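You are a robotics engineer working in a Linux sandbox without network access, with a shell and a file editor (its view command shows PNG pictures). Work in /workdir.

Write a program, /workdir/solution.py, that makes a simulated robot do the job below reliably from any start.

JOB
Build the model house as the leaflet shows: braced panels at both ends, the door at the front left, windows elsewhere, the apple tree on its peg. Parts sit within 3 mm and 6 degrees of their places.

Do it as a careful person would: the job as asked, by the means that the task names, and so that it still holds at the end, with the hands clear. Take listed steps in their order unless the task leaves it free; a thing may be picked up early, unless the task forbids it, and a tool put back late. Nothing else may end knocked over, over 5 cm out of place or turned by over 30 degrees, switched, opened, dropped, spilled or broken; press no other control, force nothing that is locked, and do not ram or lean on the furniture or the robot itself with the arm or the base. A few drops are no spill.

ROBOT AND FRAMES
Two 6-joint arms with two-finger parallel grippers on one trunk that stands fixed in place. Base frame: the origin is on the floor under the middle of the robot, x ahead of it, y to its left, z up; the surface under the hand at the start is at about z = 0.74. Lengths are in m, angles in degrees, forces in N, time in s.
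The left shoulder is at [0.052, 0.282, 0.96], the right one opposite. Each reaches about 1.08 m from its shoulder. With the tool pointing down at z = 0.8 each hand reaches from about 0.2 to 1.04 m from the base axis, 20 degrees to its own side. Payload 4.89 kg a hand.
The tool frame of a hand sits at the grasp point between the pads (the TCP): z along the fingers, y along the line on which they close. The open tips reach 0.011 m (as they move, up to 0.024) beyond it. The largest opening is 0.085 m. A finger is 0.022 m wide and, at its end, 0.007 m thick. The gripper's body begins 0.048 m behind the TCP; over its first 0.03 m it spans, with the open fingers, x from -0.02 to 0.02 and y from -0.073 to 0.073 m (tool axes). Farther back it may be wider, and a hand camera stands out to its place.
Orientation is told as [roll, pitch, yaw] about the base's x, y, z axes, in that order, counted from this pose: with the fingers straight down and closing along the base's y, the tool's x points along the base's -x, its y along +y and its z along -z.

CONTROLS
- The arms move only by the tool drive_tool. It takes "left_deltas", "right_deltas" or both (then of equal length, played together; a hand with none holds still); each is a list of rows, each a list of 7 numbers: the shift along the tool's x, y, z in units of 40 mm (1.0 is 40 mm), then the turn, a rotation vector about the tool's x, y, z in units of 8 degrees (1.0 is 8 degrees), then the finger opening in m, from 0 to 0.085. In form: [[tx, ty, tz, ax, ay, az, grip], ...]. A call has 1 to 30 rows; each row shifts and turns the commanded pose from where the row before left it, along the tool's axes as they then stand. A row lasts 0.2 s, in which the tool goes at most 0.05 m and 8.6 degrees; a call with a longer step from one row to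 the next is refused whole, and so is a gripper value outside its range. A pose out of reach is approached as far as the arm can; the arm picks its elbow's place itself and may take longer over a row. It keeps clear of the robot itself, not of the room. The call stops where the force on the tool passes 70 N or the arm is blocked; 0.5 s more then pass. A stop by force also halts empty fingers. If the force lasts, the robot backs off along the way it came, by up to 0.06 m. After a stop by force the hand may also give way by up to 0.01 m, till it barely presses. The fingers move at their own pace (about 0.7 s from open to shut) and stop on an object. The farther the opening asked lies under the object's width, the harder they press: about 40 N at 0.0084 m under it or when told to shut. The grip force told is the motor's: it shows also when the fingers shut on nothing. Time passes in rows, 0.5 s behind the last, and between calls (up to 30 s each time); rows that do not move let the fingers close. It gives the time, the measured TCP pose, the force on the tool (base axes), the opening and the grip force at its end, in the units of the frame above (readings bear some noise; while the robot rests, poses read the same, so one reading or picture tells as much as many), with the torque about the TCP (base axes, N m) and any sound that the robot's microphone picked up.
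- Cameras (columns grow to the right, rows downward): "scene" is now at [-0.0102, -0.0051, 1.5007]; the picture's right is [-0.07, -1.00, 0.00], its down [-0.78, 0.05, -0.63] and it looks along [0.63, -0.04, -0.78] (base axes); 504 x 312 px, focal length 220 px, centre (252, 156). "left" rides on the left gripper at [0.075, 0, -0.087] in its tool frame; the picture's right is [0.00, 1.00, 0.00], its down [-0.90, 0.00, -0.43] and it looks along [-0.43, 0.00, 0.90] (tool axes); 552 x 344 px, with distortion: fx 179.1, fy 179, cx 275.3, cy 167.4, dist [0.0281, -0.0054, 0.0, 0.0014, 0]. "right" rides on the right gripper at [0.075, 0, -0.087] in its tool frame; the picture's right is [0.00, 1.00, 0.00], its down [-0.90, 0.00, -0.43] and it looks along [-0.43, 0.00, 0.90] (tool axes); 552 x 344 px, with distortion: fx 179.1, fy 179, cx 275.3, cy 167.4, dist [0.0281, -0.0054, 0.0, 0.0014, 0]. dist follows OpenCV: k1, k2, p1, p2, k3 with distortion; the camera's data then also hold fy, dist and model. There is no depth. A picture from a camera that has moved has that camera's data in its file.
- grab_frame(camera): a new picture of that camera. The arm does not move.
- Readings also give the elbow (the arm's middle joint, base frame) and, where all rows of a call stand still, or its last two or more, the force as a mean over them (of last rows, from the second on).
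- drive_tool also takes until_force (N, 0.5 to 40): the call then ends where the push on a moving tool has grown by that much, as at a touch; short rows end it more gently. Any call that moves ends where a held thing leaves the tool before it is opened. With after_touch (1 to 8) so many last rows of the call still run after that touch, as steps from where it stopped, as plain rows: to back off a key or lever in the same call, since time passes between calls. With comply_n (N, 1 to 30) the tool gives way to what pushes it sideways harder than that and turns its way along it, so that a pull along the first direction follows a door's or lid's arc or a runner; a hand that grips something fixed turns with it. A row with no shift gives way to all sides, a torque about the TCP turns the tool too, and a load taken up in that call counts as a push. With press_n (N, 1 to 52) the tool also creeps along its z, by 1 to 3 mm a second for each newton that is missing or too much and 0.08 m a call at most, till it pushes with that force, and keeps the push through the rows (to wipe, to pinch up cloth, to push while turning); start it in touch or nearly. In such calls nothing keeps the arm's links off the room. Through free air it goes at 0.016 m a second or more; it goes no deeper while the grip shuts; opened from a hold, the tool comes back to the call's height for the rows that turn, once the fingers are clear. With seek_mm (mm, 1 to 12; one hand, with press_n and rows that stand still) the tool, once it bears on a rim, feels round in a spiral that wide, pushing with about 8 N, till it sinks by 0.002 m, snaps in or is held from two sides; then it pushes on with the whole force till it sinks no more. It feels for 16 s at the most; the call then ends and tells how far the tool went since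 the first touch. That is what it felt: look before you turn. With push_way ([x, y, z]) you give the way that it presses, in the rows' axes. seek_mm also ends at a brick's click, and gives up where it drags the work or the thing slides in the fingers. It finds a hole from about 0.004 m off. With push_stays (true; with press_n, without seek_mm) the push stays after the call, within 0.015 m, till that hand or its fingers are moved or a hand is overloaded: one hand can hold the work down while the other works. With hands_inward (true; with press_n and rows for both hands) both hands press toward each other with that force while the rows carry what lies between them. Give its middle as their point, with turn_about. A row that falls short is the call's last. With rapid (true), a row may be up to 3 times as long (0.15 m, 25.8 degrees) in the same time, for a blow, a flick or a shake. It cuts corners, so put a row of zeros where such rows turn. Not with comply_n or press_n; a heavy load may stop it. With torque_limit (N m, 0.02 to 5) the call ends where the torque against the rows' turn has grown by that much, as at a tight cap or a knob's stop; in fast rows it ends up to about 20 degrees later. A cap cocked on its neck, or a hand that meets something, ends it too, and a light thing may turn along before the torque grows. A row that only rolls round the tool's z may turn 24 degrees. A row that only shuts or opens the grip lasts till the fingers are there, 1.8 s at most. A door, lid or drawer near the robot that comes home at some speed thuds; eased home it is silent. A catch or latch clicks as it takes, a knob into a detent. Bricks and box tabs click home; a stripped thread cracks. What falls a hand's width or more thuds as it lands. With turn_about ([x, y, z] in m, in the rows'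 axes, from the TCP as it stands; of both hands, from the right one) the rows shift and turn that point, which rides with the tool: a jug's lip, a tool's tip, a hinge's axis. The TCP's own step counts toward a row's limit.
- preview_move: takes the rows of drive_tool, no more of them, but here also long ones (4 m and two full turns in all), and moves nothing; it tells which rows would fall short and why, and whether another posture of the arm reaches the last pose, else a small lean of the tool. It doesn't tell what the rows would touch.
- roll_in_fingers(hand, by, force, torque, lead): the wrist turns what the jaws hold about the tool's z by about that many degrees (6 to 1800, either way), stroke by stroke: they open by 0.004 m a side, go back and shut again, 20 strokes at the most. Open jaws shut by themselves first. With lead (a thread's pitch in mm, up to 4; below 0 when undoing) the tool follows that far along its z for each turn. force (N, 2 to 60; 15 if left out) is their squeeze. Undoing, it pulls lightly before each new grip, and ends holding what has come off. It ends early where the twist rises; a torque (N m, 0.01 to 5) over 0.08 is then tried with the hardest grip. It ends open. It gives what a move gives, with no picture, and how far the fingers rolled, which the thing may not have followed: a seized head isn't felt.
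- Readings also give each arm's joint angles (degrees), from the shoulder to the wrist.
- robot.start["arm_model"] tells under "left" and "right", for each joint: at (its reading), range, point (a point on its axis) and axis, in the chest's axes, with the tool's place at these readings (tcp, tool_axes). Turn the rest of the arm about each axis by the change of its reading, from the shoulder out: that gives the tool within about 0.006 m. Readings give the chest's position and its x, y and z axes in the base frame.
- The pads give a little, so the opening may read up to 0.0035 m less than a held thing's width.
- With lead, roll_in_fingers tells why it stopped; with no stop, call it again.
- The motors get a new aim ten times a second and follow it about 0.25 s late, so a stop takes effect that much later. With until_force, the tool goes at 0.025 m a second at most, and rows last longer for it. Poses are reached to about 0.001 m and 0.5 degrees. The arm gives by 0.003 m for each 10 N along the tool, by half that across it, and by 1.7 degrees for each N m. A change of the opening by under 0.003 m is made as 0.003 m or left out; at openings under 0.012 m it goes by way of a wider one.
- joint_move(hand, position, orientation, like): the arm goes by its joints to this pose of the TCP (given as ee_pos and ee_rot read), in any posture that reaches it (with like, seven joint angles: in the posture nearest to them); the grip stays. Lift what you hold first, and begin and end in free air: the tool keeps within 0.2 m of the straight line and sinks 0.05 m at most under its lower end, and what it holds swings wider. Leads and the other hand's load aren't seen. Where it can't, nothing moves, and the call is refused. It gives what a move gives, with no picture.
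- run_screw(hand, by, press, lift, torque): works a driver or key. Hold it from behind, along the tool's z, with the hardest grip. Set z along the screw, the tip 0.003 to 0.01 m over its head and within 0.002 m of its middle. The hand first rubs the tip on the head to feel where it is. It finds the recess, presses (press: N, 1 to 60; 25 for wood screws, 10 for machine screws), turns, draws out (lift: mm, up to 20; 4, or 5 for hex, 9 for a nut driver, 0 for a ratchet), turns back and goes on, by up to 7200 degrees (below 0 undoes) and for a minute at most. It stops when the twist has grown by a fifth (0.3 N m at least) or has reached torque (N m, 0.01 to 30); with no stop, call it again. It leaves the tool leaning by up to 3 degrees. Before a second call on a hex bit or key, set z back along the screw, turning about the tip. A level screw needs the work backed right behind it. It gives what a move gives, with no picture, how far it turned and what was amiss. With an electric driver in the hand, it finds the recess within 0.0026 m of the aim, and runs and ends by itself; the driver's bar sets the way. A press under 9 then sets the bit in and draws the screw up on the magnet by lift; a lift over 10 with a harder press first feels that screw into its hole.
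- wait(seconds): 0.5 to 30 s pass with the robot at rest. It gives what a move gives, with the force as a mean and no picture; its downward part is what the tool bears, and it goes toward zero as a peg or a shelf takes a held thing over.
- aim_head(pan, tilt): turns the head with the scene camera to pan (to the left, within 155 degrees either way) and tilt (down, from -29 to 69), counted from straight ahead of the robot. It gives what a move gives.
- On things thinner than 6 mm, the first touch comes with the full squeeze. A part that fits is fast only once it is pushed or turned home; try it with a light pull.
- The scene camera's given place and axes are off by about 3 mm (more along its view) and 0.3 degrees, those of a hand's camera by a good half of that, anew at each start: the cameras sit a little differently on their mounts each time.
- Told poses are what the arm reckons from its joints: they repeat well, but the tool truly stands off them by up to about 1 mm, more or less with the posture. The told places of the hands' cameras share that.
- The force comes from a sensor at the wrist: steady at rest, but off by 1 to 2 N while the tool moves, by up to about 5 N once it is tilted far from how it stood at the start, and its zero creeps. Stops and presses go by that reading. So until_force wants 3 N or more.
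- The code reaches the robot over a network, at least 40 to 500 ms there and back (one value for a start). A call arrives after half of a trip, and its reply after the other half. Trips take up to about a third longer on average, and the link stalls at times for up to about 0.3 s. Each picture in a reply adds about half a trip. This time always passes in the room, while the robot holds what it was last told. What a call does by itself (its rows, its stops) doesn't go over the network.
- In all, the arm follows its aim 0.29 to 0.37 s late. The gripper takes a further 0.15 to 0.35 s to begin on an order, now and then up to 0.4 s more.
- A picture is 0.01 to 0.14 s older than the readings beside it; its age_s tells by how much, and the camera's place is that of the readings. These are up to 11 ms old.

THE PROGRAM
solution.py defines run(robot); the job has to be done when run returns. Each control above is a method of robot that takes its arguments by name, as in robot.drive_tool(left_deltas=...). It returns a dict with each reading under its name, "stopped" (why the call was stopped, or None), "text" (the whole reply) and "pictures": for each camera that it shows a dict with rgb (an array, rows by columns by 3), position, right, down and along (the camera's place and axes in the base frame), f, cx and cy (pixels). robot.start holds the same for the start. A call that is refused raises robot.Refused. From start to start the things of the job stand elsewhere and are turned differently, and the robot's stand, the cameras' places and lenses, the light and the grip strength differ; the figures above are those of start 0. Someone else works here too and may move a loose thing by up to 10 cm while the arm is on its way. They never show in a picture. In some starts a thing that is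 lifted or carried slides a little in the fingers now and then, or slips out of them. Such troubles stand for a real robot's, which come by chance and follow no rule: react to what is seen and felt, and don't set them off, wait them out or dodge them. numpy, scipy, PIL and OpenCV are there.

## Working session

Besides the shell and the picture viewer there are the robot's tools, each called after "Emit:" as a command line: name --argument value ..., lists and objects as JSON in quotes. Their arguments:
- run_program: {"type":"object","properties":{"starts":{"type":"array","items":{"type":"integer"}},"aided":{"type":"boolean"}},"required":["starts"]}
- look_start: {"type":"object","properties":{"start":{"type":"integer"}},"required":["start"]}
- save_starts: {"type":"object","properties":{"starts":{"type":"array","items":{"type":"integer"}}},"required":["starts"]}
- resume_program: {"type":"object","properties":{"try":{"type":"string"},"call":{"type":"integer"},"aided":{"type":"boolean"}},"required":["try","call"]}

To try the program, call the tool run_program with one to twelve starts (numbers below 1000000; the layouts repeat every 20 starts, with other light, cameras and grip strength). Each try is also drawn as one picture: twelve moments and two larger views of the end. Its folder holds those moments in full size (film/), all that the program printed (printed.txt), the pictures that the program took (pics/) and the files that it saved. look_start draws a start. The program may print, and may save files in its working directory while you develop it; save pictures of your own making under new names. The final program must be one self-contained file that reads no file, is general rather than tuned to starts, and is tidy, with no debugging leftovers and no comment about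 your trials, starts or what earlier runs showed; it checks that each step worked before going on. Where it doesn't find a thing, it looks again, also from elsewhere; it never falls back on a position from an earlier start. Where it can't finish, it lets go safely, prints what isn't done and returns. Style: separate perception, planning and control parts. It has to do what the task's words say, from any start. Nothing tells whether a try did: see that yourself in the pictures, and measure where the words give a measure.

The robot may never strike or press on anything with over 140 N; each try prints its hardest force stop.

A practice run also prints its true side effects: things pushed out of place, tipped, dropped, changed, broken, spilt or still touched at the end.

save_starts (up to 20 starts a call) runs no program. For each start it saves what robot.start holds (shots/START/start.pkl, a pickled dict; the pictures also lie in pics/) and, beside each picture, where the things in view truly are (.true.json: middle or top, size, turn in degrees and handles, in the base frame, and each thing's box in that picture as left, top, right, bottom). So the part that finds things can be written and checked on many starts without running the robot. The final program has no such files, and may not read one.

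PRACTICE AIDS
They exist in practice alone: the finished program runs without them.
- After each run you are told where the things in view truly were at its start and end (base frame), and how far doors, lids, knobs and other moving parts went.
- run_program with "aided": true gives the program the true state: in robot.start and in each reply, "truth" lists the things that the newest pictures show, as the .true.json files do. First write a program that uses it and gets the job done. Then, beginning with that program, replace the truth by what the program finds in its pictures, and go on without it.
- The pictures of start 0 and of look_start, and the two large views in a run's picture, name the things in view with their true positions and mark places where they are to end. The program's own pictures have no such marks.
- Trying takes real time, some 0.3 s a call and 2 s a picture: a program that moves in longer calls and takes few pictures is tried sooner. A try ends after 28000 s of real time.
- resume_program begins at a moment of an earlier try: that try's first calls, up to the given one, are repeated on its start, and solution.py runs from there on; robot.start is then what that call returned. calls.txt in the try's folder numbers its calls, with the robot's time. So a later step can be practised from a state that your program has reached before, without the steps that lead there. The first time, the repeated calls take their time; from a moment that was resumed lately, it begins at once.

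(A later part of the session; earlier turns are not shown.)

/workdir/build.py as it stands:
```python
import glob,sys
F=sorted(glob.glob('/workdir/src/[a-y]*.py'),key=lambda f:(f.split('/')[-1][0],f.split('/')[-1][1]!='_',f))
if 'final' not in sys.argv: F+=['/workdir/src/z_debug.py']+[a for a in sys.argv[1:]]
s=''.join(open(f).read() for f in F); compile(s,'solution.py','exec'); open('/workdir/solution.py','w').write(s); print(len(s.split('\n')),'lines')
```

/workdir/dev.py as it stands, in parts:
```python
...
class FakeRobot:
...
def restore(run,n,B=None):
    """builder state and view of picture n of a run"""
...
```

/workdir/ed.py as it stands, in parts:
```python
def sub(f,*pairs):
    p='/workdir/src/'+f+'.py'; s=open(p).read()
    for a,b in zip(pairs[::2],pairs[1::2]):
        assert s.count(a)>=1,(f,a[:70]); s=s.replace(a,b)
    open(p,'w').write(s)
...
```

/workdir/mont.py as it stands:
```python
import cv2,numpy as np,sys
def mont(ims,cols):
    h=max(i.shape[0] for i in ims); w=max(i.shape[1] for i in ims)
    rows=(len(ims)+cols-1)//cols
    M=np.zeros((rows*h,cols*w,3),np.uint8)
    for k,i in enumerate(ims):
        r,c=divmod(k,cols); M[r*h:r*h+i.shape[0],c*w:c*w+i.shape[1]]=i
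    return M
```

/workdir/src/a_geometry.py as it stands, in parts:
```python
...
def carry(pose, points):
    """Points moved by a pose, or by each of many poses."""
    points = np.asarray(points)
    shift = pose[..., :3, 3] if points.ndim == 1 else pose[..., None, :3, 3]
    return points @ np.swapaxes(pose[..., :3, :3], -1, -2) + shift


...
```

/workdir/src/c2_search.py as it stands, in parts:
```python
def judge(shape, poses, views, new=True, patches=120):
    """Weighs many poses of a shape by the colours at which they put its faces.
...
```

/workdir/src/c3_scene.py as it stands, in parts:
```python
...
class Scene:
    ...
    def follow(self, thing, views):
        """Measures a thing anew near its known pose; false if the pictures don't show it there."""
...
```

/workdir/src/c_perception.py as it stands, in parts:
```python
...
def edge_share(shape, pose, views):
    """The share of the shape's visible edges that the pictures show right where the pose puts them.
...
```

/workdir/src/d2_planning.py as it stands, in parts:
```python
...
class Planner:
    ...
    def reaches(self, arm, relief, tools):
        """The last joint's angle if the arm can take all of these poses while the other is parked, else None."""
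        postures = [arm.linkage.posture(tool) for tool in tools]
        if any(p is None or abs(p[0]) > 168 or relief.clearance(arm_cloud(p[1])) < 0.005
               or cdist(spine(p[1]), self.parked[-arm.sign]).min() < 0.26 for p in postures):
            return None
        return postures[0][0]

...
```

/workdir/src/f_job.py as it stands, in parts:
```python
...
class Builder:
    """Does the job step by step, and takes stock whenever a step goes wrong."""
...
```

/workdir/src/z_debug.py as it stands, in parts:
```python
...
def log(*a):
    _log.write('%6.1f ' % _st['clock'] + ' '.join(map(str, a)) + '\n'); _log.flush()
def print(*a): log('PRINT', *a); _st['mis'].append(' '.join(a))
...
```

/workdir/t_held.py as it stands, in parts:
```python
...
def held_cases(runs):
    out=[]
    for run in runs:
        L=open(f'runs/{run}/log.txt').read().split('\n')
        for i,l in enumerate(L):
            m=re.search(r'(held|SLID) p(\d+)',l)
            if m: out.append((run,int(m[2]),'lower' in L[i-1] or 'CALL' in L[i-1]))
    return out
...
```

```bash
cd /workdir; cat src/e_control.py src/f_job.py
```

```text
# =============================================================================
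# Control
# =============================================================================

class Mishap(Exception):
    """A step went otherwise than planned; the things named have to be looked at again."""

    def __init__(self, text, *things, place=None):
        super().__init__(text)
        self.things = [thing for thing in things if thing]
        self.place = self.things[0].middle() if place is None else place


class Stuck(Exception):
    """The job cannot be finished."""


class Arm:
    """One arm with its hand and camera. While it has a load, hold is that part's pose in the tool."""

    def __init__(self, robot, side):
        self.robot, self.side, self.sign = robot, side, 1 if side == "left" else -1
        self.linkage = Linkage(robot.start["arm_model"][side], np.array(robot.start["chest position"]))
        self.home = tool_pose((0.33, 0.58 * self.sign, 1.1), (0, 0, 0))
        self.mount, self.opening = np.eye(4), WIDEST
        self.load = self.grip = self.hold = None
        self.read(robot.start)

    def read(self, reply):
        self.pose = tool_pose(reply[f"{self.side}_ee_pos"], reply[f"{self.side}_ee_rot"])
        self.width = reply[f"{self.side}_width"]
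        if self.load:
            self.load.pose = self.pose @ self.hold

    def hand(self):
        return Thing(hand_at(self.width), self.pose)

    def near(self, goal, distance, angle=180):
        return np.linalg.norm(self.pose[:3, 3] - goal[:3, 3]) < distance and turn_between(self.pose, goal) < angle

    def drive(self, goals, stride=0.045, **options):
        """Drives the tool through poses, and gives the reason if it was stopped."""
        rows, last = [], self.pose
        for goal in goals:
            count = 1 + int(max(np.linalg.norm(goal[:3, 3] - last[:3, 3]) / stride, turn_between(last, goal) / 8.4))
            poses = [blend(last, goal, share) for share in np.linspace(0, 1, count + 1)]
            for before, after in zip(poses, poses[1:]):
                step = inverse(before) @ after
                rows.append([*step[:3, 3] / 0.04, *turn_vector(step[:3, :3]) / 8, self.opening])
            last = goal
        for first in range(0, len(rows), 30):
            width = self.width
            reply = self.robot.drive_tool(**{f"{self.side}_deltas": np.array(rows[first:first + 30]).tolist()},
                                          **options)
            self.read(reply)
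            if self.load and (self.width < width - 0.003 or "left the tool" in (reply["stopped"] or "")):
                self.report_slip()
            if reply["stopped"]:
                return reply["stopped"]
        return None

    def report_slip(self):
        part, place = self.load, self.load.middle()
        self.read(self.robot.wait(seconds=1.5))
        if self.width > 0.002:
            raise Mishap(f"the {part.kind.name} has turned in the fingers", part)
        self.load = part.pose = None
        raise Mishap(f"the {part.kind.name} slipped out of the fingers", part, place=place)

    def go(self, *goals):
        """Moves through free air; if it can't get there, it goes back the way it came."""
        way = [self.pose, *goals]
        stopped = self.drive(goals)
        if not stopped and not self.near(goals[-1], 0.002, 1) and self.near(goals[-1], 0.02, 8):
            stopped = self.drive(goals[-1:], until_force=8)
        if stopped or not self.near(goals[-1], 0.005, 3):
            place = self.pose[:3, 3]
            nearest = np.argmin([np.linalg.norm(p[:3, 3] - place) + MM * turn_between(p, self.pose) for p in way])
            self.drive(way[:max(nearest, 1)][::-1])
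            raise Mishap(f"the {self.side} hand did not get where it was sent", self.load, place=place)

    def feel(self, *goals, stride=0.004, force=4):
        """Moves gently until it gets there or touches something; true at a touch."""
        return self.drive(goals, stride, until_force=force) is not None

    def set_fingers(self, opening):
        self.opening = float(opening)
        self.drive([self.pose])

    def close_on(self, part, grip):
        self.set_fingers(0)
        if abs(self.width - grip.width) > 0.0035:
            self.grip = grip
            self.release()
            raise Mishap(f"the fingers did not close on the {part.kind.name} as planned", part)
        off = (inverse(self.pose) @ part.pose @ grip.pose)[:3, 3]
        self.load, self.grip, self.hold = part, grip, shifted(inverse(grip.pose), off * (1, 0, 1))

    def release(self, farther=0.0):
        """Opens the fingers and draws them back from the part."""
        self.load = None
        self.set_fingers(min(WIDEST, max(self.grip.opening, self.width + 0.008)))
        self.go(backed(self.pose, self.grip.retreat + farther))

    def look(self, others):
        picture = self.robot.grab_frame(camera=self.side)["pictures"][self.side]
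        return View(picture, self.mount, [self.hand(), *others])


class Hands:
    """The skills of the two arms: looking, taking, inserting, setting down and handing over."""

    SURVEY = ((0.50, 0.42, 8), (0.78, 0.45, 5), (0.72, 0.10, 5), (0.50, 0.10, 8))
    # Where a part is tried in turn when it lands on the edge of its seat: along and across the pads, in mm.
    TRIALS = ((0, 0), (0, 0), (1, 0), (-1, 0), (0, 0.8), (0, -0.8), (2, 0), (-2, 0),
              (1.2, 1), (-1.2, -1), (1.2, -1), (-1.2, 1), (3.2, 0), (-3.2, 0), (0, 1.7), (0, -1.7))

    def __init__(self, robot, scene):
        self.arms = [Arm(robot, "right"), Arm(robot, "left")]
        self.scene = scene
        self.planner = Planner(scene, self.arms)

    def other(self, arm):
        return self.arms[1 - self.arms.index(arm)]

    def travel(self, arm, goal, opening=None, alone=True):
        """Takes a hand to a pose by a safe route, with the other arm out of the way unless it is needed."""
        other = self.other(arm)
        if alone:
            self.park(other)
        route = self.planner.route(arm, goal, [other.hand()])
        if opening is not None and not arm.load:
            if opening > arm.opening and not arm.near(route[0], 0.002):
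                arm.go(route[0])
            arm.opening = float(opening)
        arm.go(*route)

    def park(self, arm):
        if not arm.near(arm.home, 0.02):
            self.travel(arm, arm.home, alone=False)

    def look(self, arm):
        return arm.look([self.other(arm).hand()])

    def survey(self, shift):
        """Pictures of the whole table from above."""
        views = []
        for arm in self.arms:
            for x, y, pitch in self.SURVEY:
                self.travel(arm, tool_pose((x - shift, (y + shift) * arm.sign, 1.08), (0, pitch, 0)), WIDEST)
                views.append(self.look(arm))
        return views

    def look_around(self, point, distance=0.24, arm=None, **options):
        """Close pictures of a place from several sides, by the arm that can get round it best."""
        nearest = sorted([arm] if arm else self.arms, key=lambda a: np.linalg.norm(point - a.linkage.foot))
        rounds = [(a, list(self.planner.viewpoints(a, point, distance, **options))) for a in nearest]
        arm, tools = max(rounds, key=lambda r: len(r[1]))
        views = []
        for tool in tools:
            self.travel(arm, tool, WIDEST)
            views.append(self.look(arm))
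        return views

    def measure(self, views, *things):
        for thing in things:
            if not self.scene.follow(thing, views):
                raise Mishap(f"the {thing.kind.name} is not where it should be", thing)

    def check_around(self, views, point):
        """Makes sure that the things near a point are still in their places."""
        doubted = [t for t in self.scene.doubted(views) if np.linalg.norm(t.middle() - point) < 0.2]
        doubted = [t for t in doubted if all(t is not arm.load for arm in self.arms)]
        if doubted:
            raise Mishap(f"the {doubted[0].kind.name} has been moved", *doubted)

    def measure_load(self, arm, doubt=1.0):
        """Measures how the part sits in the fingers, and gives the picture; with little doubt only slides count."""
        view = self.look(arm).expect(self.scene.backdrop([arm.load]))
        if self.scene.lost(arm.load, view):
            arm.set_fingers(0)
        steady = doubt * np.array([0.4 * MM, 0.25 * MM, 0.4 * MM, 0.2, 0.3, 0.2])
        arm.load.pose = find_held(arm.load.shape, arm.pose @ arm.hold, view, arm.pose, steady)
        arm.hold = inverse(arm.pose) @ arm.load.pose
        return view

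    def take(self, part, move):
        """Grips a part; false if a close look shows that the move has to be planned anew."""
        scene, arm, grip, before = self.scene, move.arm, move.grip, part.pose
        above, views = backed(part.pose @ grip.pose, grip.retreat), []
        for tool in (self.planner.side_view(arm, above), above):
            if tool is not None:
                self.travel(arm, tool, grip.opening)
                views.append(self.look(arm))
        self.measure(views, *scene.carrier(part), part)
        self.check_around(views[-1:], part.middle())
        if np.linalg.norm(part.pose[:3, 3] - before[:3, 3]) > 0.006 or turn_between(part.pose, before) > 6:
            return False
        if not self.planner.hand_fits(scene.relief([part]).widened(0.001), grip, part.pose @ grip.pose):
            return False
        self.reach_for(arm, part, grip)
        scene.free(part)
        return True

    @staticmethod
    def reach_for(arm, part, grip):
        tool = part.pose @ grip.pose
        arm.go(backed(tool, grip.retreat - 0.01))
        if arm.feel(backed(tool, grip.retreat - 0.014), tool, stride=0.005) and not arm.near(tool, 0.003):
            arm.go(backed(arm.pose, grip.retreat))
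            raise Mishap(f"the fingers met something on their way to the {part.kind.name}", part)
        arm.close_on(part, grip)

    @staticmethod
    def lower(arm, goal, entry):
        """Lines the load up just above its seat and lowers it until it bears on something; gives its height then."""
        part, tool = arm.load, goal @ inverse(arm.hold)
        if not (arm.feel(raised(tool, entry + 0.007), stride=0.005)
                or arm.feel(raised(tool, entry + 0.0035), raised(tool, -0.01))):
            raise Mishap(f"nothing bears the {part.kind.name} at its place", part)
        if SEATED < part.pose[2, 3] - goal[2, 3] < entry - 0.003:
            arm.drive([arm.pose] * 8, press_n=7, comply_n=2)
        return part.pose[2, 3] - goal[2, 3]

    def insert(self, arm, seat, twin):
        """Brings the load into its seat, as that twin of its pose."""
        scene, part = self.scene, arm.load
        self.travel(arm, raised(scene.target(seat) @ twin @ inverse(arm.hold), seat.entry + HOVER))
        for count, (along, across) in enumerate(self.TRIALS):
            views = [self.measure_load(arm, 0.05 if count else 1.0)]
            self.measure(views, scene.base)
            self.check_around(views, part.middle())
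            goal, tool = scene.target(seat) @ twin, arm.pose
            offset = along * np.cross(tool[:3, 1], tool[:3, 2] * UP) / max(abs(tool[2, 2]), 0.5) + across * tool[:3, 1]
            if part.pose[2, 3] - goal[2, 3] < seat.entry + 0.004:
                arm.go(raised(tool, goal[2, 3] + seat.entry + 0.01 - part.pose[2, 3]))
            height = self.lower(arm, shifted(goal, MM * offset * (1, 1, 0)), seat.entry)
            if height < SEATED:
                return
            arm.go(raised(arm.pose, max(seat.entry + 0.012 - height, 0.005)))
        raise Mishap(f"the {part.kind.name} does not go into its place", part, scene.base)

    def install(self, part, seat, move):
        scene, arm = self.scene, move.arm
        twin = inverse(scene.target(seat)) @ move.goal
        self.travel(arm, raised(move.goal @ move.grip.pose, max(seat.entry + HOVER, 0.05)), WIDEST)
        self.measure([self.look(arm)], scene.base, *(scene.seated[s] for s in seat.on))
        if not self.take(part, move):
            return
        self.insert(arm, seat, twin)
        part.pose, scene.seated[seat] = scene.target(seat) @ twin, part
        arm.release()
        self.measure([self.look(arm)], scene.base, part)

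    def put_down(self, arm, goal):
        """Sets the load down on the table."""
        part = arm.load
        self.travel(arm, raised(goal @ inverse(arm.hold), 0.03))
        self.measure_load(arm)
        arm.feel(raised(goal @ inverse(arm.hold), 0.012), raised(goal @ inverse(arm.hold), -0.008), force=3.5)
        part.pose = shifted(goal, (part.pose[:3, 3] - goal[:3, 3]) * (1, 1, 0))
        arm.release()

    def hand_over(self, part, move):
        """Passes the load of the move's first arm to the second one."""
        giver, taker, grip = move.arm, move.then.arm, move.then.grip
        self.travel(giver, move.goal @ inverse(giver.hold))
        self.measure_load(giver)
        self.travel(taker, backed(part.pose @ grip.pose, grip.retreat + 0.08), grip.opening, alone=False)
        taker.go(backed(part.pose @ grip.pose, grip.retreat))
        try:
            giver.set_fingers(0)
            self.measure([self.look(taker)], part)
            self.reach_for(taker, part, grip)
        except Mishap:
            taker.go(backed(taker.pose, 0.08))
            raise
        giver.release(0.08)

    def shift(self, part, move):
        """Carries out a move that ends on the table."""
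        if not self.take(part, move):
            return
        if move.then:
            self.hand_over(part, move)
            move = move.then
        self.put_down(move.arm, move.goal)
        self.measure([self.look(move.arm)], part)

    def drag(self, part, move):
        """Draws a part that can't be gripped a little way along, under the shut fingers."""
        arm = move.arm
        self.travel(arm, raised(move.grip.pose, 0.02), 0)
        if arm.feel(raised(move.grip.pose, -0.006), force=3):
            arm.drive([arm.pose, shifted(arm.pose, move.goal[:3, 3] - part.pose[:3, 3])], 0.005, press_n=4)
        arm.go(raised(arm.pose, 0.04))
        raise Mishap(f"the {part.kind.name} had to be drawn into the open", part)

    def unload(self):
        """Sets down whatever the hands hold; where no free place is in reach, right below them."""
        for arm in self.arms:
            if arm.load and self.other(arm).load:
                arm.release(0.08)
            if arm.load:
                goal = self.planner.resting_place(arm)
                if goal is None:
                    arm.feel(raised(arm.pose, -0.3), stride=0.005)
                    arm.release()
                else:
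                    self.put_down(arm, goal)


class Builder:
    """Does the job step by step, and takes stock whenever a step goes wrong."""

    SHIFTS = (0.0, 0.12, -0.04)
    MOST_STEPS = 250

    def __init__(self, robot):
        self.scene = Scene()
        self.hands = Hands(robot, self.scene)
        self.planner = self.hands.planner
        self.chores = [self.first_look, *(functools.partial(self.calibrate, arm) for arm in self.hands.arms[::-1]),
                       self.read_rack]
        self.mishaps = []

    def first_look(self):
        """Finds the table and what stands on it."""
        scene, views = self.scene, []
        for shift in self.SHIFTS:
            views += self.hands.survey(shift)
            scene.table = find_table(views)
            if scene.table:
                scene.search(views, fallen=False)
            if all(thing.pose is not None for thing in (scene.leaflet, scene.base, scene.rack)):
                return
        raise Stuck("the base, the rack or the leaflet is not to be seen")

    def calibrate(self, arm):
        """Finds how a hand's camera sits on its mount, from pictures of the base."""
        base = self.scene.base
        views = self.hands.look_around(base.middle(), 0.21, arm, lean=0)
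        views += self.hands.look_around(base.middle(), 0.3, arm, yaws=(-90, 0, 90), lean=20)
        if len(views) < 3:
            return
        for view in views:
            view.expect(self.scene.backdrop([base]))
        mount, pose = find_mount(base.shape, base.pose, views)
        for view in views:
            view.pose = view.told @ mount
        if min(edge_share(base.shape, pose, [view]) for view in views) < 0.5:
            raise Mishap("the base is not where it should be", base)
        arm.mount = mount
        self.scene.move(base, pose)

    def read_rack(self):
        """Finds which panel stands where in the rack."""
        scene = self.scene
        views = self.hands.look_around(scene.rack.middle(), 0.28, lean=20)
        self.hands.measure(views, scene.rack)
        scene.sort_panels(views)

    def search(self):
        """Looks all over the table for what is missing."""
        scene = self.scene
        missing, views = scene.missing(), []
        for shift in self.SHIFTS:
            views += self.hands.survey(shift)
            scene.review(views)
            if not scene.missing():
                return self.examine(missing)
        if scene.base.pose is not None:
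            scene.review(self.hands.look_around(scene.base.middle(), 0.22, yaws=range(-150, 180, 60), lean=-10))
        if scene.missing():
            raise Stuck(f"the {scene.missing()[0].kind.name} is nowhere to be seen")
        return self.examine(missing)

    def examine(self, things):
        """Has a close look at things that were found somewhere new."""
        for thing in things:
            if thing.pose is not None:
                self.scene.review(self.hands.look_around(thing.middle(), 0.22), [thing], anew=True)

    def take_stock(self, mishap):
        """Frees the hands and finds out what has changed around the place of a mishap."""
        scene = self.scene
        self.hands.unload()
        place = next((t.middle() for t in mishap.things if t.pose is not None), mishap.place)
        place = np.array([*place[:2], (scene.relief().level(place) + TABLE_Z) / 2])
        found = scene.review(self.hands.look_around(place, 0.27), mishap.things)
        self.examine(found)

    def advance(self):
        """Brings the next part of the leaflet into place, or does what has to come before that."""
        scene, planner = self.scene, self.planner
        seat = next(s for s in SEATS if s not in scene.seated)
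        strays = scene.strays()
        parts = strays[:1] or sorted((p for p in scene.loose() if p.kind is seat.kind),
                                     key=lambda p: np.linalg.norm(p.middle() - scene.base.middle()))
        for part in parts:
            if part.kind is seat.kind and len(strays) < 2:
                move = planner.direct(part, twins(seat.kind, scene.target(seat)), seat.entry + HOVER, 31)
                if move:
                    return self.attempt(self.hands.install, part, move, seat=seat)
        for part in strays or parts:
            move = planner.rearrangement(part)
            if move:
                return self.attempt(self.hands.shift, part, move)
        for part in strays or parts:
            blocker = planner.blocker(part)
            move = blocker and planner.rearrangement(blocker)
            if move:
                return self.attempt(self.hands.shift, blocker, move)
            move = planner.dragging(part)
            if move:
                return self.attempt(self.hands.drag, part, move)
        raise Stuck(f"there is no way to grip the {parts[0].kind.name}")

    def attempt(self, skill, part, move, **details):
        """Carries out a move; the planner will shy from its grips and arms if they keep failing."""
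        try:
            skill(part, move=move, **details)
        except Mishap:
            for leg in filter(None, (move, move.then)):
                self.planner.failures.update([(part, leg.grip), (part, leg.arm)])
            raise

    def inspect(self):
        """Looks at the finished house from all sides."""
        scene = self.scene
        views = self.hands.look_around(scene.base.middle() + 0.07 * UP, 0.3, lean=25)
        self.hands.measure(views, scene.base, *(p for p in scene.parts if p not in scene.covered()))

    def build(self):
        scene = self.scene
        for _ in range(self.MOST_STEPS):
            try:
                if self.mishaps:
                    self.take_stock(self.mishaps[-1])
                    self.mishaps.pop()
                elif scene.missing() and self.chores[:1] != [self.first_look] and (
                        not self.chores or scene.base.pose is None or scene.rack.pose is None):
                    self.search()
                elif self.chores:
                    self.chores[0]()
                    self.chores.pop(0)
                elif len(scene.seated) < len(SEATS):
                    self.advance()
                else:
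                    return self.inspect()
            except Mishap as mishap:
                print(f"Looking again: {mishap}.")
                self.mishaps = self.mishaps[-2:] + [mishap]
        raise Stuck("too many steps went wrong")

    def withdraw(self):
        """Leaves both hands empty and clear of the table."""
        for _ in range(3):
            with contextlib.suppress(Mishap):
                self.hands.unload()
                for arm in self.hands.arms:
                    self.hands.park(arm)
                return


def run(robot):
    builder = Builder(robot)
    try:
        builder.build()
        print("The house is built.")
    except (Stuck, robot.Refused) as reason:
        left = collections.Counter(s.kind.name for s in SEATS if s not in builder.scene.seated)
        print(f"Stopped: {reason}. Not in place:", ", ".join(f"{n} x {name}" for name, n in left.items()) or "unknown")
    finally:
        builder.withdraw()
```

```bash
cd /workdir; cat src/z_debug.py dev.py mkres.py ed.py
```

```text
# ---- development hooks (never part of the final program) ----
import json, time, traceback, pickle, os
np.set_printoptions(precision=2, suppress=True, linewidth=200)
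_log = open('log.txt', 'w'); _st = dict(n=0, clock=0, truth=None, force={}, b=None, t0=time.time(), calls=0, mis=[])
def log(*a):
    _log.write('%6.1f ' % _st['clock'] + ' '.join(map(str, a)) + '\n'); _log.flush()
def print(*a): log('PRINT', *a); _st['mis'].append(' '.join(a))
def pp(p): return 'None' if p is None else '(%.1f %.1f %.1f y%.1f t%.1f)' % (*(p[:3, 3] * 1000), yaw_of(p), tilt_of(p))
def dd(a, b):
    d = inverse(a) @ b; return 'd[%.1f %.1f %.1f|%.1f %.1f %.1f]' % (*(d[:3, 3] * 1000), *turn_vector(d[:3, :3]))
def true_near(th):
    if not _st['truth'] or th.pose is None: return ''
    c = th.middle(); T = [t for t in _st['truth'] if {'ridge': 'iris'}.get(th.kind.name.split()[0], th.kind.name.split()[0]) in t['name']]
    if not T: return ''
    t = min(T, key=lambda t: np.linalg.norm(c - t['centre']))
    return 'TRUE %s y%.0f t%s' % (np.round((np.array(t['centre']) - c) * 1000, 1), wrap(t.get('yaw', 0) - yaw_of(th.pose), 360 / th.kind.folds), t.get('tilt'))
def hook(cls, name):
    def deco(f):
        orig = getattr(cls, name) if not isinstance(cls, dict) else cls[name]
        def w(*a, **k): return f(orig, *a, **k)
        if isinstance(cls, dict): cls[name] = w
        else: setattr(cls, name, staticmethod(w) if isinstance(cls.__dict__[name], staticmethod) else w)
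    return deco
def snap():
    B = _st['b']; s = B.scene
    every = [s.leaflet, s.base, s.rack] + s.parts
    return dict(poses=[t.pose for t in every], table=None if s.table is None else (s.table.pose, s.table.shape.high),
                seated={SEATS.index(k): s.parts.index(v) for k, v in s.seated.items()}, racked={k: s.parts.index(v) for k, v in s.racked.items()},
                arms=[(a.pose, a.width, a.mount, a.hold, s.parts.index(a.load) if a.load else None) for a in B.hands.arms], truth=_st['truth'], call=_st.get('calls'),
                mishaps=[(str(m), [every.index(t) for t in m.things], m.place) for m in B.mishaps])
class Spy:
    def __init__(s, r): s._r = r; s.start = r.start; s.Refused = r.Refused; _st['truth'] = r.start.get('truth')
    def __getattr__(s, n):
        f = getattr(s._r, n)
        def w(**k):
            r = f(**k); _st['clock'] = r.get('clock', _st['clock']); _st['truth'] = r.get('truth', _st['truth']); _st['reply'] = r; _st['calls'] += 1
            _st['force'].update({a: (r[a + '_force'], r[a + '_moment']) for a in ('left', 'right') if a + '_force' in r})
            if n == 'grab_frame':
                p = r['pictures'][k['camera']]; _st['n'] += 1
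                cv2.imwrite('p%03d.png' % _st['n'], np.asarray(p['rgb'], np.uint8)[:, :, ::-1])
                pickle.dump(dict({a: b for a, b in p.items() if a != 'rgb'}, side=k['camera'], state=snap()), open('p%03d.pkl' % _st['n'], 'wb'))
            elif r.get('stopped') and 'changed by as much' not in r['stopped'] or 'press_n' in k or r.get('sound') or 'short' in r.get('text', ''):
                log('   CALL', _st['calls'], [a for a in k if 'deltas' not in a], (r.get('stopped') or '')[:110], r.get('sound') or '', [l[:200] for l in r['text'].split('\n') if 'short' in l][:1] or '')
            return r
        return w
@hook(Builder, '__init__')
def _(o, self, robot): _st['b'] = self; o(self, robot if isinstance(robot, Spy) else Spy(robot))
@hook(Scene, 'locate')
def _(o, self, th, views, *a, **k):
    t = time.time(); r = o(self, th, views, *a, **k)
    log('locate', th.kind.name, r, 'p%d' % _st['n'], *((pp(th.pose), np.array(judge(th.shape, th.pose, views, patches=1500)), 'e%.2f' % edge_share(th.shape, th.pose, views), true_near(th)) if r else ()), '%.0fs' % (time.time() - t)); return r
@hook(Scene, 'follow')
def _(o, self, th, views, *a, **k):
    b = th.pose; r = o(self, th, views, *a, **k)
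    log('  follow', th.kind.name, r, 'p%d' % _st['n'], dd(b, th.pose), np.array(judge(th.shape, th.pose, views, new=False, patches=1500)), 'e%.2f' % edge_share(th.shape, th.pose, views), true_near(th)); return r
@hook(globals(), 'find_mount')
def _(o, s, p, views):
    r = o(s, p, views); log('mount', len(views), dd(np.eye(4), r[0]), pp(r[1])); return r
@hook(Hands, 'measure_load')
def _(o, self, arm, *a):
    b = arm.load.pose; r = o(self, arm, *a); R = arm.pose[:3, :3].T; p = arm.load.pose; d = R @ (p[:3, 3] - b[:3, 3]) * 1000
    log('  SLID' if np.linalg.norm(d) > 2.5 else '  held', 'p%d' % _st['n'], d, R @ turn_vector(p[:3, :3] @ b[:3, :3].T), 'w%.4f' % arm.width, np.array(judge(arm.load.shape, p, [r], new=False, patches=1500)), 'e%.2f' % edge_share(arm.load.shape, p, [r]), true_near(arm.load)); return r
@hook(Hands, 'lower')
def _(o, arm, goal, *a, **k):
    r = o(arm, goal, *a, **k); log('  lower', dd(goal, arm.load.pose), 'F', *_st['force'].get(arm.side)); return r
@hook(Builder, 'attempt')
def _(o, self, skill, part, move, **k):
    def leg(m, pose): return '%s g%s w%.0f lean %.0f>%.0f' % (m.arm.side, np.round(m.grip.pose[:3, 3] * 1000), m.grip.width * 1000, lean_of(pose @ m.grip.pose), lean_of(m.goal @ m.grip.pose))
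    log('DO', skill.__name__, SEATS.index(k['seat']) if k else pp((move.then or move).goal), part.kind.name, leg(move, part.pose), leg(move.then, move.goal) if move.then else '', 'p%d' % _st['n'], 'real %.0f' % (time.time() - _st['t0'])); return o(self, skill, part, move, **k)
@hook(Builder, 'inspect')
def _(o, self):
    o(self); s = self.scene
    log('FINAL', *('%s:%.1f/%.0f' % (k.kind.name[:2], *np.multiply(mismatch(k.kind, v.pose, s.base.pose @ k.pose), (1000, 1))) for k, v in s.seated.items()))
@hook(globals(), 'run')
def _(o, robot):
    import builtins
    try: o(robot)
    except Exception as e:
        log(''.join('%s:%d ' % (f.name, f.lineno) for f in traceback.extract_tb(e.__traceback__) if f.name not in 'w_'), repr(e)[:300]); builtins.print('EXC', repr(e)[:200])
    builtins.print(len(_st['mis']) - 1, 'mishaps;', _st['mis'][-1:], 'seated', len(_st['b'].scene.seated), 'real %.0f' % (time.time() - _st['t0']))
import glob,json,pickle,time,sys
FILES=sorted(glob.glob('/workdir/src/[a-y]*.py'),key=lambda f:(f.split('/')[-1][0],f.split('/')[-1][1]!='_',f))
for _f in FILES: exec(compile(open(_f).read(),_f,'exec'))
from mont import mont
np.set_printoptions(precision=2,suppress=True,linewidth=170)
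def loadpic(base):
    p=json.load(open(base+'.json')); p['rgb']=cv2.imread(base+'.png')[:,:,::-1]; return p
_a=unit(np.array([-0.43,0,0.903])); CAMT=frame(np.array([[0,1,0],np.cross(_a,[0,1,0]),_a]).T,(0.075,0,-0.087))
def overlay(view,items,scale=3,crop=None,dots=True):
    im=cv2.resize(np.clip(view.rgb,0,255).astype(np.uint8)[:,:,::-1],None,fx=scale,fy=scale,interpolation=cv2.INTER_CUBIC)
    for shape,pose in items:
        placed=inverse(view.pose)@pose
        pts,n,found,w=trace_edges(view,shape,placed,1.5)
        px=view.pixels(carry(placed,pts))
        for p,f,ww,nn in zip(px,found,w,n):
            c=(0,255,0) if ww>0 and abs((p-f)@nn)<0.7 else (0,0,255)
            if dots: cv2.circle(im,tuple(np.rint(((p+.5)*scale-.5)*16).astype(int)),12,c,-1,cv2.LINE_AA,4)
    if crop:
        c=np.mean([view.project(carry(p,s.middle)) for s,p in items],0)
        x,y=np.clip(c-crop/2,0,view.size-crop).astype(int); im=im[y*scale:(y+crop)*scale,x*scale:(x+crop)*scale]
    return im
def V(path,mount=np.eye(4),w=None):
    p=loadpic('/workdir/runs/'+path); v=View(p,mount,[]); v.w=p.get('w',0.085) if w is None else w; v.p=p
    v.own=[Thing(hand_at(v.w),v.told@inverse(CAMT))]; return v
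PAL=np.array([(220,170,130),(20,50,100),(170,235,250),(90,170,230),(40,160,170),(40,170,40),(170,170,190),(80,70,60),(40,70,200),(200,80,0),(200,50,160),(0,0,0),(255,255,255),(128,0,128)],np.uint8)
def truth(s,cam='scene'): return json.load(open(f'/workdir/shots/{s%20}/pics/000_{cam}.true.json'))['things']

class FakeRobot:
    def __init__(s,n=0): s.start=pickle.load(open(f'/workdir/shots/{n%20}/start.pkl','rb'))
def restore(run,n,B=None):
    """builder state and view of picture n of a run"""
    d=glob.glob(f'/workdir/runs/{run}*')[0]; p=pickle.load(open(f'{d}/p{n:03d}.pkl','rb')); p['rgb']=cv2.imread(f'{d}/p{n:03d}.png')[:,:,::-1]; st=p['state']
    arms=st['arms']; i=0 if p['side']=='right' else 1
    v=View(p,arms[i][2],[Thing(hand_at(a[1]),a[0]) for a in (arms[i],arms[1-i])]); v.state=st; v.arm=i
    if B is not None:
        s=B.scene
        for t,q in zip([s.leaflet,s.base,s.rack]+s.parts,st['poses']): t.pose=q
        if st['table']: s.table=Thing(Shape([box(*(2000*st['table'][1][:2]),(-30,0),TABLE)]),st['table'][0])
        s.seated={SEATS[k]:s.parts[j] for k,j in st['seated'].items()}; s.racked={k:s.parts[j] for k,j in st['racked'].items()}
        for a,(pose,w,m,h,l) in zip(B.hands.arms,arms): a.pose,a.width,a.mount,a.hold,a.load=pose,w,m,h,(None if l is None else s.parts[l])
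    return v
"""python mkres.py RUN PIC [code file]: dev build that goes on from picture PIC of a run; prints the call number"""
import sys,glob,pickle,base64,os
d=glob.glob(f'/workdir/runs/{sys.argv[1]}*')[0]; st=pickle.load(open(f'{d}/p{int(sys.argv[2]):03d}.pkl','rb'))['state']
s0=pickle.load(open('/workdir/shots/%d/start.pkl'%(int(d.split('start')[1].split('_')[0])%20),'rb')); s0={k:v for k,v in s0.items() if k!='pictures'}
open('/workdir/v/res.py','w').write(f'''
import base64
_S0,_S=pickle.loads(base64.b64decode({base64.b64encode(pickle.dumps((s0,st)))!r}))
@hook(Builder,'__init__')
def _(o,B,robot):
    robot=Spy(robot); robot.start=_S0; _st['b']=B; o(B,robot._r if 0 else robot); s=B.scene; _st['calls']=_S['call']; _st['res']=True
    for t,q in zip([s.leaflet,s.base,s.rack]+s.parts,_S['poses']): t.pose=q
    s.table=Thing(Shape([box(*(2000*_S['table'][1][:2]),(-30,0),TABLE)]),_S['table'][0])
    s.seated={{SEATS[k]:s.parts[j] for k,j in _S['seated'].items()}}; s.racked={{k:s.parts[j] for k,j in _S['racked'].items()}}
    for a,(pose,w,m,h,l) in zip(B.hands.arms,_S['arms']): a.pose,a.width,a.mount,a.opening=pose,w,m,min(w,.085); assert l is None
    B.chores=[]; every=[s.leaflet,s.base,s.rack]+s.parts; B.mishaps=[Mishap(t,*[every[i] for i in I],place=p) for t,I,p in _S.get('mishaps',[])]
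''')
os.system('python /workdir/build.py /workdir/v/res.py '+' '.join(sys.argv[3:])); print(os.path.basename(d),'call',st['call'])
def sub(f,*pairs):
    p='/workdir/src/'+f+'.py'; s=open(p).read()
    for a,b in zip(pairs[::2],pairs[1::2]):
        assert s.count(a)>=1,(f,a[:70]); s=s.replace(a,b)
    open(p,'w').write(s)
def between(f,start,end,new):
    p='/workdir/src/'+f+'.py'; s=open(p).read(); i=s.index(start); j=s.index(end,i+len(start)) if end else len(s)
    open(p,'w').write(s[:i]+new+s[j:])
```

```bash
cd /workdir; python - <<'E'
from ed import *
sub('d2_planning', "self.parked[-arm.sign]).min() < 0.26", "self.parked[-arm.sign]).min() < 0.21")
E
cat > t_es.py <<'E'
from dev import *
import re
# edge share (new definition) for all follow calls of a run, at the poses stored in the next picture's state
for run in sys.argv[1:]:
    d=glob.glob(f'/workdir/runs/{run}*')[0]
    B=Builder(FakeRobot(int(run.split('start')[1])))
    rows=[]
    for l in open(d+'/log.txt'):
        m=re.match(r'\s*[\d.]+\s+follow (.*?) (True|False) p(\d+) .* e([\d.]+)',l)
        if not m: continue
        n=int(m[3])
        if n<24 or not os.path.exists(f'{d}/p{n+1:03d}.pkl') if (os:=__import__('os')) else 0: continue
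        v=restore(run,n,B); old=[t.pose for t in B.scene.parts+[B.scene.base,B.scene.rack]]
        restore(run,n+1,B); s=B.scene
        ths=[(t,o) for t,o in zip(s.parts+[s.base,s.rack],old) if t.kind.name==m[1] and t.pose is not None and o is not None]
        if not ths: continue
        # the one nearest to the tool
        tool=v.state['arms'][v.arm][0][:3,3]
        t,o=min(ths,key=lambda x:np.linalg.norm(carry(x[1],x[0].shape.middle)-tool))
        restore(run,n,B)
        ok=s.follow(t,[v])
        e,si=judge(t.shape,t.pose,[v],new=False,patches=1500)
        rows.append((m[1],n,m[2],ok,float(m[4]),edge_share(t.shape,t.pose,[v]),e,si))
    import collections
    by=collections.defaultdict(list)
    for r in rows: by[r[0]].append(r)
    print(run)
    for k,R in by.items():
        a=np.array([r[5] for r in R]); print('  %-14s n%3d new e min %.2f med %.2f | fails'%(k,len(R),a.min(),np.median(a)),[(r[1],r[2],round(r[4],2),round(r[5],2),round(float(r[6]),2),round(float(r[7]),2)) for r in R if not r[3]][:6])
E
timeout 550 python t_es.py 011_start2 011_start3
```

```text
011_start2
  rack           n 21 new e min 0.50 med 0.75 | fails []
  braced panel   n 27 new e min 0.50 med 0.50 | fails [(180, 'True', 0.47, np.float64(0.5), 0.0, 0.0)]
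  window panel   n 36 new e min 0.50 med 0.50 | fails []
  door panel     n 12 new e min 0.50 med 0.50 | fails []
  base           n 94 new e min 0.50 med 0.95 | fails []
  post           n 92 new e min 0.45 med 0.80 | fails []
  loft floor     n 13 new e min 0.50 med 0.50 | fails []
  gable          n 33 new e min 0.50 med 0.50 | fails []
  roof           n  6 new e min 0.93 med 0.97 | fails []
  ridge strip    n  2 new e min 0.64 med 0.68 | fails []
  chimney        n  5 new e min 0.89 med 0.96 | fails []
  apple tree     n  2 new e min 0.59 med 0.66 | fails []
011_start3
  rack           n 41 new e min 0.50 med 0.50 | fails []
  braced panel   n 56 new e min 0.50 med 0.56 | fails [(124, 'True', 0.61, np.float64(0.55), 0.12, 0.19), (124, 'True', 0.9, np.float64(0.55), 0.12, 0.19), (172, 'True', 0.58, np.float64(0.5), 0.12, 0.19), (172, 'True', 0.87, np.float64(0.5), 0.12, 0.19)]
  window panel   n 84 new e min 0.50 med 0.50 | fails []
  door panel     n 28 new e min 0.50 med 0.50 | fails []
  base           n134 new e min 0.50 med 0.91 | fails []
  post           n194 new e min 0.50 med 0.66 | fails []
  loft floor     n 29 new e min 0.50 med 0.56 | fails []
  gable          n 82 new e min 0.50 med 0.50 | fails []
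  roof           n  5 new e min 0.88 med 0.93 | fails []
  ridge strip    n  2 new e min 0.65 med 0.74 | fails []
  chimney        n  4 new e min 0.85 med 0.87 | fails []
  apple tree     n  2 new e min 0.62 med 0.69 | fails []
```

```bash
cd /workdir; python build.py
```

```text
2239 lines
```

Emit:
run_program --starts '[0,1,4,6]' --aided true

```text
start 0: the program ran to its end; ended at 1152 s after 537 calls; force stops 0; side effects: none; picture: runs/012_start0/film.png
truly, at the start (base frame, m): slate base middle [0.615, -0.002, 0.755], turned -90.0 degrees; grooved post middle [0.438, -0.284, 0.783], turned -142.0 degrees; grooved post middle [0.509, -0.141, 0.783], turned -90.0 degrees; grooved post middle [0.621, -0.459, 0.783], turned 83.0 degrees; grooved post middle [0.423, -0.181, 0.783], turned 45.0 degrees; grooved post middle [0.534, -0.187, 0.783], turned 46.0 degrees; grooved post middle [0.507, -0.472, 0.783], turned -151.0 degrees; braced panel middle [0.701, -0.296, 0.779], turned -98.0 degrees; braced panel middle [0.763, -0.215, 0.779], turned -98.0 degrees; window panel middle [0.75, -0.304, 0.779], turned -98.0 degrees; window panel middle [0.651, -0.289, 0.779], turned -98.0 degrees; window panel middle [0.714, -0.207, 0.779], turned -98.0 degrees; door panel middle [0.664, -0.2, 0.779], turned -98.0 degrees; loft floor middle [0.557, 0.272, 0.752], turned -86.0 degrees; gable middle [0.572, -0.388, 0.771], turned -105.0 degrees; gable middle [0.723, -0.423, 0.771], turned -106.0 degrees
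truly, at the end (base frame, m): slate base middle [0.615, -0.002, 0.755], turned -90.0 degrees; grooved post middle [0.577, 0.091, 0.801], turned -90.0 degrees; grooved post middle [0.577, 0.015, 0.801], turned 90.0 degrees; grooved post middle [0.653, -0.061, 0.801], turned 90.0 degrees; grooved post middle [0.577, -0.061, 0.801], turned -91.0 degrees; braced panel middle [0.616, -0.062, 0.803], turned 0.0 degrees; window panel middle [0.578, -0.023, 0.803], turned -90.0 degrees; door panel middle [0.578, 0.053, 0.803], turned -90.0 degrees; loft floor middle [0.615, 0.015, 0.849], turned -90.0 degrees; gable middle [0.615, -0.061, 0.874], turned -90.0 degrees; thatched roof middle [0.615, 0.015, 0.889], turned 90.0 degrees; chimney middle [0.615, 0.093, 0.948], turned 1.0 degrees; chimney middle [0.616, -0.063, 0.948], turned 90.0 degrees; iris strip middle [0.615, 0.014, 0.94], turned -90.0 degrees; apple tree middle [0.563, -0.112, 0.794], turned 47.0 degrees
1 mishaps; ['The house is built.'] seated 20 real 1433

start 1: the program ran to its end; ended at 1019 s after 469 calls; force stops 0; side effects: none; picture: runs/012_start1/film.png
truly, at the start (base frame, m): slate base middle [0.615, -0.152, 0.755], turned -90.0 degrees; grooved post middle [0.915, -0.453, 0.783], turned 1.0 degrees; grooved post middle [0.752, -0.147, 0.783], turned -24.0 degrees; grooved post middle [0.561, -0.543, 0.783], turned 160.0 degrees; grooved post middle [0.621, -0.634, 0.783], turned -31.0 degrees; grooved post middle [0.801, -0.59, 0.783], turned -138.0 degrees; grooved post middle [0.836, -0.465, 0.783], turned 32.0 degrees; braced panel middle [0.715, -0.45, 0.779], turned -90.0 degrees; braced panel middle [0.765, -0.36, 0.779], turned -90.0 degrees; window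 panel middle [0.765, -0.45, 0.779], turned -90.0 degrees; window panel middle [0.665, -0.45, 0.779], turned -90.0 degrees; window panel middle [0.715, -0.36, 0.779], turned -90.0 degrees; door panel middle [0.665, -0.36, 0.779], turned -90.0 degrees; loft floor middle [0.499, 0.096, 0.752], turned -159.0 degrees; gable middle [0.56, -0.45, 0.771], turned -106.0 degrees; gable middle [0.706, -0.573, 0.771], turned -87.0 degrees
truly, at the end (base frame, m): slate base middle [0.615, -0.152, 0.755], turned -90.0 degrees; grooved post middle [0.577, -0.059, 0.801], turned 0.0 degrees; grooved post middle [0.653, -0.211, 0.801], turned 180.0 degrees; grooved post middle [0.577, -0.211, 0.801], turned 0.0 degrees; grooved post middle [0.577, -0.135, 0.801], turned -90.0 degrees; braced panel middle [0.615, -0.21, 0.803], turned 0.0 degrees; window panel middle [0.576, -0.173, 0.803], turned -90.0 degrees; door panel middle [0.576, -0.097, 0.803], turned -90.0 degrees; loft floor middle [0.615, -0.135, 0.849], turned -90.0 degrees; gable middle [0.615, -0.211, 0.874], turned -90.0 degrees; thatched roof middle [0.615, -0.135, 0.889], turned -90.0 degrees; chimney middle [0.614, -0.057, 0.948], turned 180.0 degrees; chimney middle [0.615, -0.213, 0.948], turned 0.0 degrees; iris strip middle [0.615, -0.135, 0.94], turned 90.0 degrees; apple tree middle [0.563, -0.262, 0.794], turned 7.0 degrees
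1 mishaps; ['The house is built.'] seated 20 real 1180

start 4: the program ran to its end; ended at 1094 s after 457 calls; force stops 0; side effects: none; picture: runs/012_start4/film.png
truly, at the start (base frame, m): slate base middle [0.589, -0.008, 0.755], turned -84.0 degrees; grooved post middle [0.436, -0.417, 0.783], turned 19.0 degrees; grooved post middle [0.459, -0.361, 0.783], turned 162.0 degrees; grooved post middle [0.643, -0.417, 0.783], turned -123.0 degrees; grooved post middle [0.785, -0.284, 0.783], turned 147.0 degrees; grooved post middle [0.441, -0.115, 0.783], turned -139.0 degrees; grooved post middle [0.451, -0.468, 0.783], turned 22.0 degrees; braced panel middle [0.669, -0.314, 0.779], turned -90.0 degrees; braced panel middle [0.719, -0.224, 0.779], turned -90.0 degrees; window panel middle [0.719, -0.314, 0.779], turned -90.0 degrees; window panel middle [0.619, -0.313, 0.779], turned -90.0 degrees; window panel middle [0.669, -0.224, 0.779], turned -90.0 degrees; door panel middle [0.619, -0.223, 0.779], turned -90.0 degrees; loft floor middle [0.525, 0.258, 0.752], turned -14.0 degrees; gable middle [0.487, -0.285, 0.771], turned -64.0 degrees; gable middle [0.644, -0.491, 0.771], turned -75.0 degrees
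truly, at the end (base frame, m): slate base middle [0.589, -0.008, 0.755], turned -84.0 degrees; grooved post middle [0.549, 0.005, 0.801], turned 96.0 degrees; grooved post middle [0.633, -0.063, 0.801], turned -174.0 degrees; grooved post middle [0.541, 0.08, 0.801], turned -84.0 degrees; grooved post middle [0.557, -0.071, 0.801], turned 96.0 degrees; braced panel middle [0.596, -0.067, 0.803], turned 6.0 degrees; window panel middle [0.554, -0.033, 0.803], turned -84.0 degrees; door panel middle [0.546, 0.043, 0.803], turned -84.0 degrees; loft floor middle [0.587, 0.008, 0.849], turned -84.0 degrees; gable middle [0.595, -0.068, 0.874], turned -83.0 degrees; thatched roof middle [0.587, 0.007, 0.889], turned -84.0 degrees; chimney middle [0.595, -0.07, 0.948], turned -174.0 degrees; chimney middle [0.578, 0.085, 0.948], turned -174.0 degrees; iris strip middle [0.586, 0.008, 0.94], turned -84.0 degrees; apple tree middle [0.549, -0.124, 0.794], turned -148.0 degrees
0 mishaps; ['The house is built.'] seated 20 real 1256

start 6: the program ran to its end; ended at 909 s after 438 calls; force stops 0; side effects: none; picture: runs/012_start6/film.png
truly, at the start (base frame, m): slate base middle [0.615, -0.102, 0.755], turned -90.0 degrees; grooved post middle [0.737, -0.148, 0.783], turned 118.0 degrees; grooved post middle [0.555, -0.302, 0.783], turned -34.0 degrees; grooved post middle [0.374, -0.339, 0.783], turned -145.0 degrees; grooved post middle [0.469, -0.139, 0.783], turned 22.0 degrees; grooved post middle [0.636, -0.328, 0.783], turned -150.0 degrees; grooved post middle [0.522, -0.404, 0.783], turned 53.0 degrees; braced panel middle [0.738, -0.421, 0.779], turned -89.0 degrees; braced panel middle [0.786, -0.33, 0.779], turned -89.0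 degrees; window panel middle [0.788, -0.42, 0.779], turned -89.0 degrees; window panel middle [0.688, -0.422, 0.779], turned -89.0 degrees; window panel middle [0.736, -0.331, 0.779], turned -89.0 degrees; door panel middle [0.686, -0.332, 0.779], turned -89.0 degrees; loft floor middle [0.403, 0.106, 0.752], turned -131.0 degrees; gable middle [0.505, -0.471, 0.771], turned -114.0 degrees; gable middle [0.654, -0.586, 0.771], turned -71.0 degrees
truly, at the end (base frame, m): slate base middle [0.615, -0.102, 0.755], turned -90.0 degrees; grooved post middle [0.653, -0.161, 0.801], turned 0.0 degrees; grooved post middle [0.577, -0.161, 0.801], turned -90.0 degrees; grooved post middle [0.577, -0.009, 0.801], turned -90.0 degrees; grooved post middle [0.577, -0.084, 0.801], turned 90.0 degrees; braced panel middle [0.615, -0.16, 0.803], turned 0.0 degrees; window panel middle [0.577, -0.122, 0.803], turned -90.0 degrees; door panel middle [0.577, -0.046, 0.803], turned -89.0 degrees; loft floor middle [0.615, -0.085, 0.849], turned -90.0 degrees; gable middle [0.615, -0.161, 0.874], turned -90.0 degrees; thatched roof middle [0.614, -0.084, 0.889], turned -90.0 degrees; chimney middle [0.614, -0.006, 0.948], turned 0.0 degrees; chimney middle [0.614, -0.162, 0.948], turned -179.0 degrees; iris strip middle [0.614, -0.084, 0.94], turned -90.0 degrees; apple tree middle [0.563, -0.213, 0.794], turned -11.0 degrees
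0 mishaps; ['The house is built.'] seated 20 real 1083
```

```bash
cd /workdir; for s in 0 1 4 6; do echo == $s; grep -E "PRINT|SLID|FINAL|CALL|locate.*p([3-9][0-9]|1[0-9][0-9])" runs/012_start$s/log.txt | cut -c1-230; done
```

```text
== 0
 705.8   SLID p98 [ 0.49 -0.65  3.25] [-0.02 -0.12 -0.15] w0.0140 [0.33 0.33] e0.96 TRUE [-1.  -0.1 -1.3] y-1 t0
 936.4   SLID p128 [ 0.32  0.24 -3.1 ] [-0.04  0.08  0.  ] w0.0416 [0.54 0.88] e0.43 
1018.7 PRINT Looking again: the apple tree does not go into its place.
1107.1    CALL 515 ['press_n', 'comply_n']   
1143.7 FINAL po:1.0/1 po:0.5/0 po:0.3/1 po:0.1/0 po:0.0/0 po:0.6/0 br:0.9/0 br:1.1/0 wi:0.5/0 wi:0.4/1 wi:1.3/0 do:0.7/0 lo:0.1/0 ga:0.9/0 ga:0.8/0 ro:0.5/0 ri:0.9/0 ch:1.2/0 ch:0.9/0 ap:1.5/0
1143.7 PRINT The house is built.
== 1
 724.0    CALL 338 [] stopped in row 6 (left hand): the held thing left the tool; the commanded pose is now the measured one  
 726.1 PRINT Looking again: the roof slipped out of the fingers.
 746.3 locate roof True p109 (758.0 125.2 740.3 y-72.7 t0.1) [3.84 4.21] e0.93  4s
 775.3 locate roof True p113 (758.0 125.4 739.8 y-72.8 t0.1) [3.68 3.93] e0.89  5s
 806.9   SLID p117 [-0.64 -0.48  9.02] [ 0.18 -0.4   0.25] w0.0180 [0.62 0.65] e0.90 
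1010.4 FINAL po:0.9/0 po:0.4/1 po:0.2/0 po:0.1/1 po:0.3/1 po:0.6/1 br:1.3/0 br:0.8/0 wi:0.1/0 wi:1.0/0 wi:0.9/0 do:1.1/0 lo:0.4/0 ga:0.3/0 ga:0.6/0 ro:0.6/0 ri:0.3/0 ch:0.8/0 ch:0.4/1 ap:0.9/0
1010.4 PRINT The house is built.
== 4
 514.2   SLID p69 [-0.24 -0.43  4.44] [ 0.08 -0.56  0.01] w0.0120 [0.18 0.27] e0.87 TRUE [ 0.7 -0.8 -0.5] y0 t1
1043.7    CALL 441 ['press_n', 'comply_n']   
1086.0 FINAL po:0.5/0 po:0.3/0 po:1.0/0 po:0.3/0 po:0.5/0 po:0.8/1 br:0.1/0 br:0.8/0 wi:1.2/0 wi:1.1/0 wi:0.5/1 do:0.9/0 lo:0.2/0 ga:1.0/0 ga:0.8/1 ro:1.8/0 ri:1.5/1 ch:2.2/0 ch:1.3/0 ap:0.7/0
1086.0 PRINT The house is built.
== 6
 407.6   SLID p64 [-1.33  0.32  9.72] [-0.21 -1.73  0.12] w0.0120 [0.18 0.27] e0.87 TRUE [ 0.7 -0.2 -1.9] y0 t1
 569.8   SLID p89 [-1.04 -0.12  9.04] [ 0.09 -0.94 -0.03] w0.0120 [0.27 0.27] e0.83 TRUE [-0.3 -0.7  1.2] y-0 t3
 901.5 FINAL po:0.4/0 po:0.9/1 po:0.3/0 po:0.5/1 po:0.5/0 po:0.5/1 br:0.7/0 br:1.7/0 wi:0.4/0 wi:1.1/0 wi:1.8/0 do:0.7/1 lo:0.4/0 ga:1.3/0 ga:1.1/0 ro:1.1/0 ri:2.0/0 ch:1.6/1 ch:1.4/0 ap:1.2/0
 901.5 PRINT The house is built.
```

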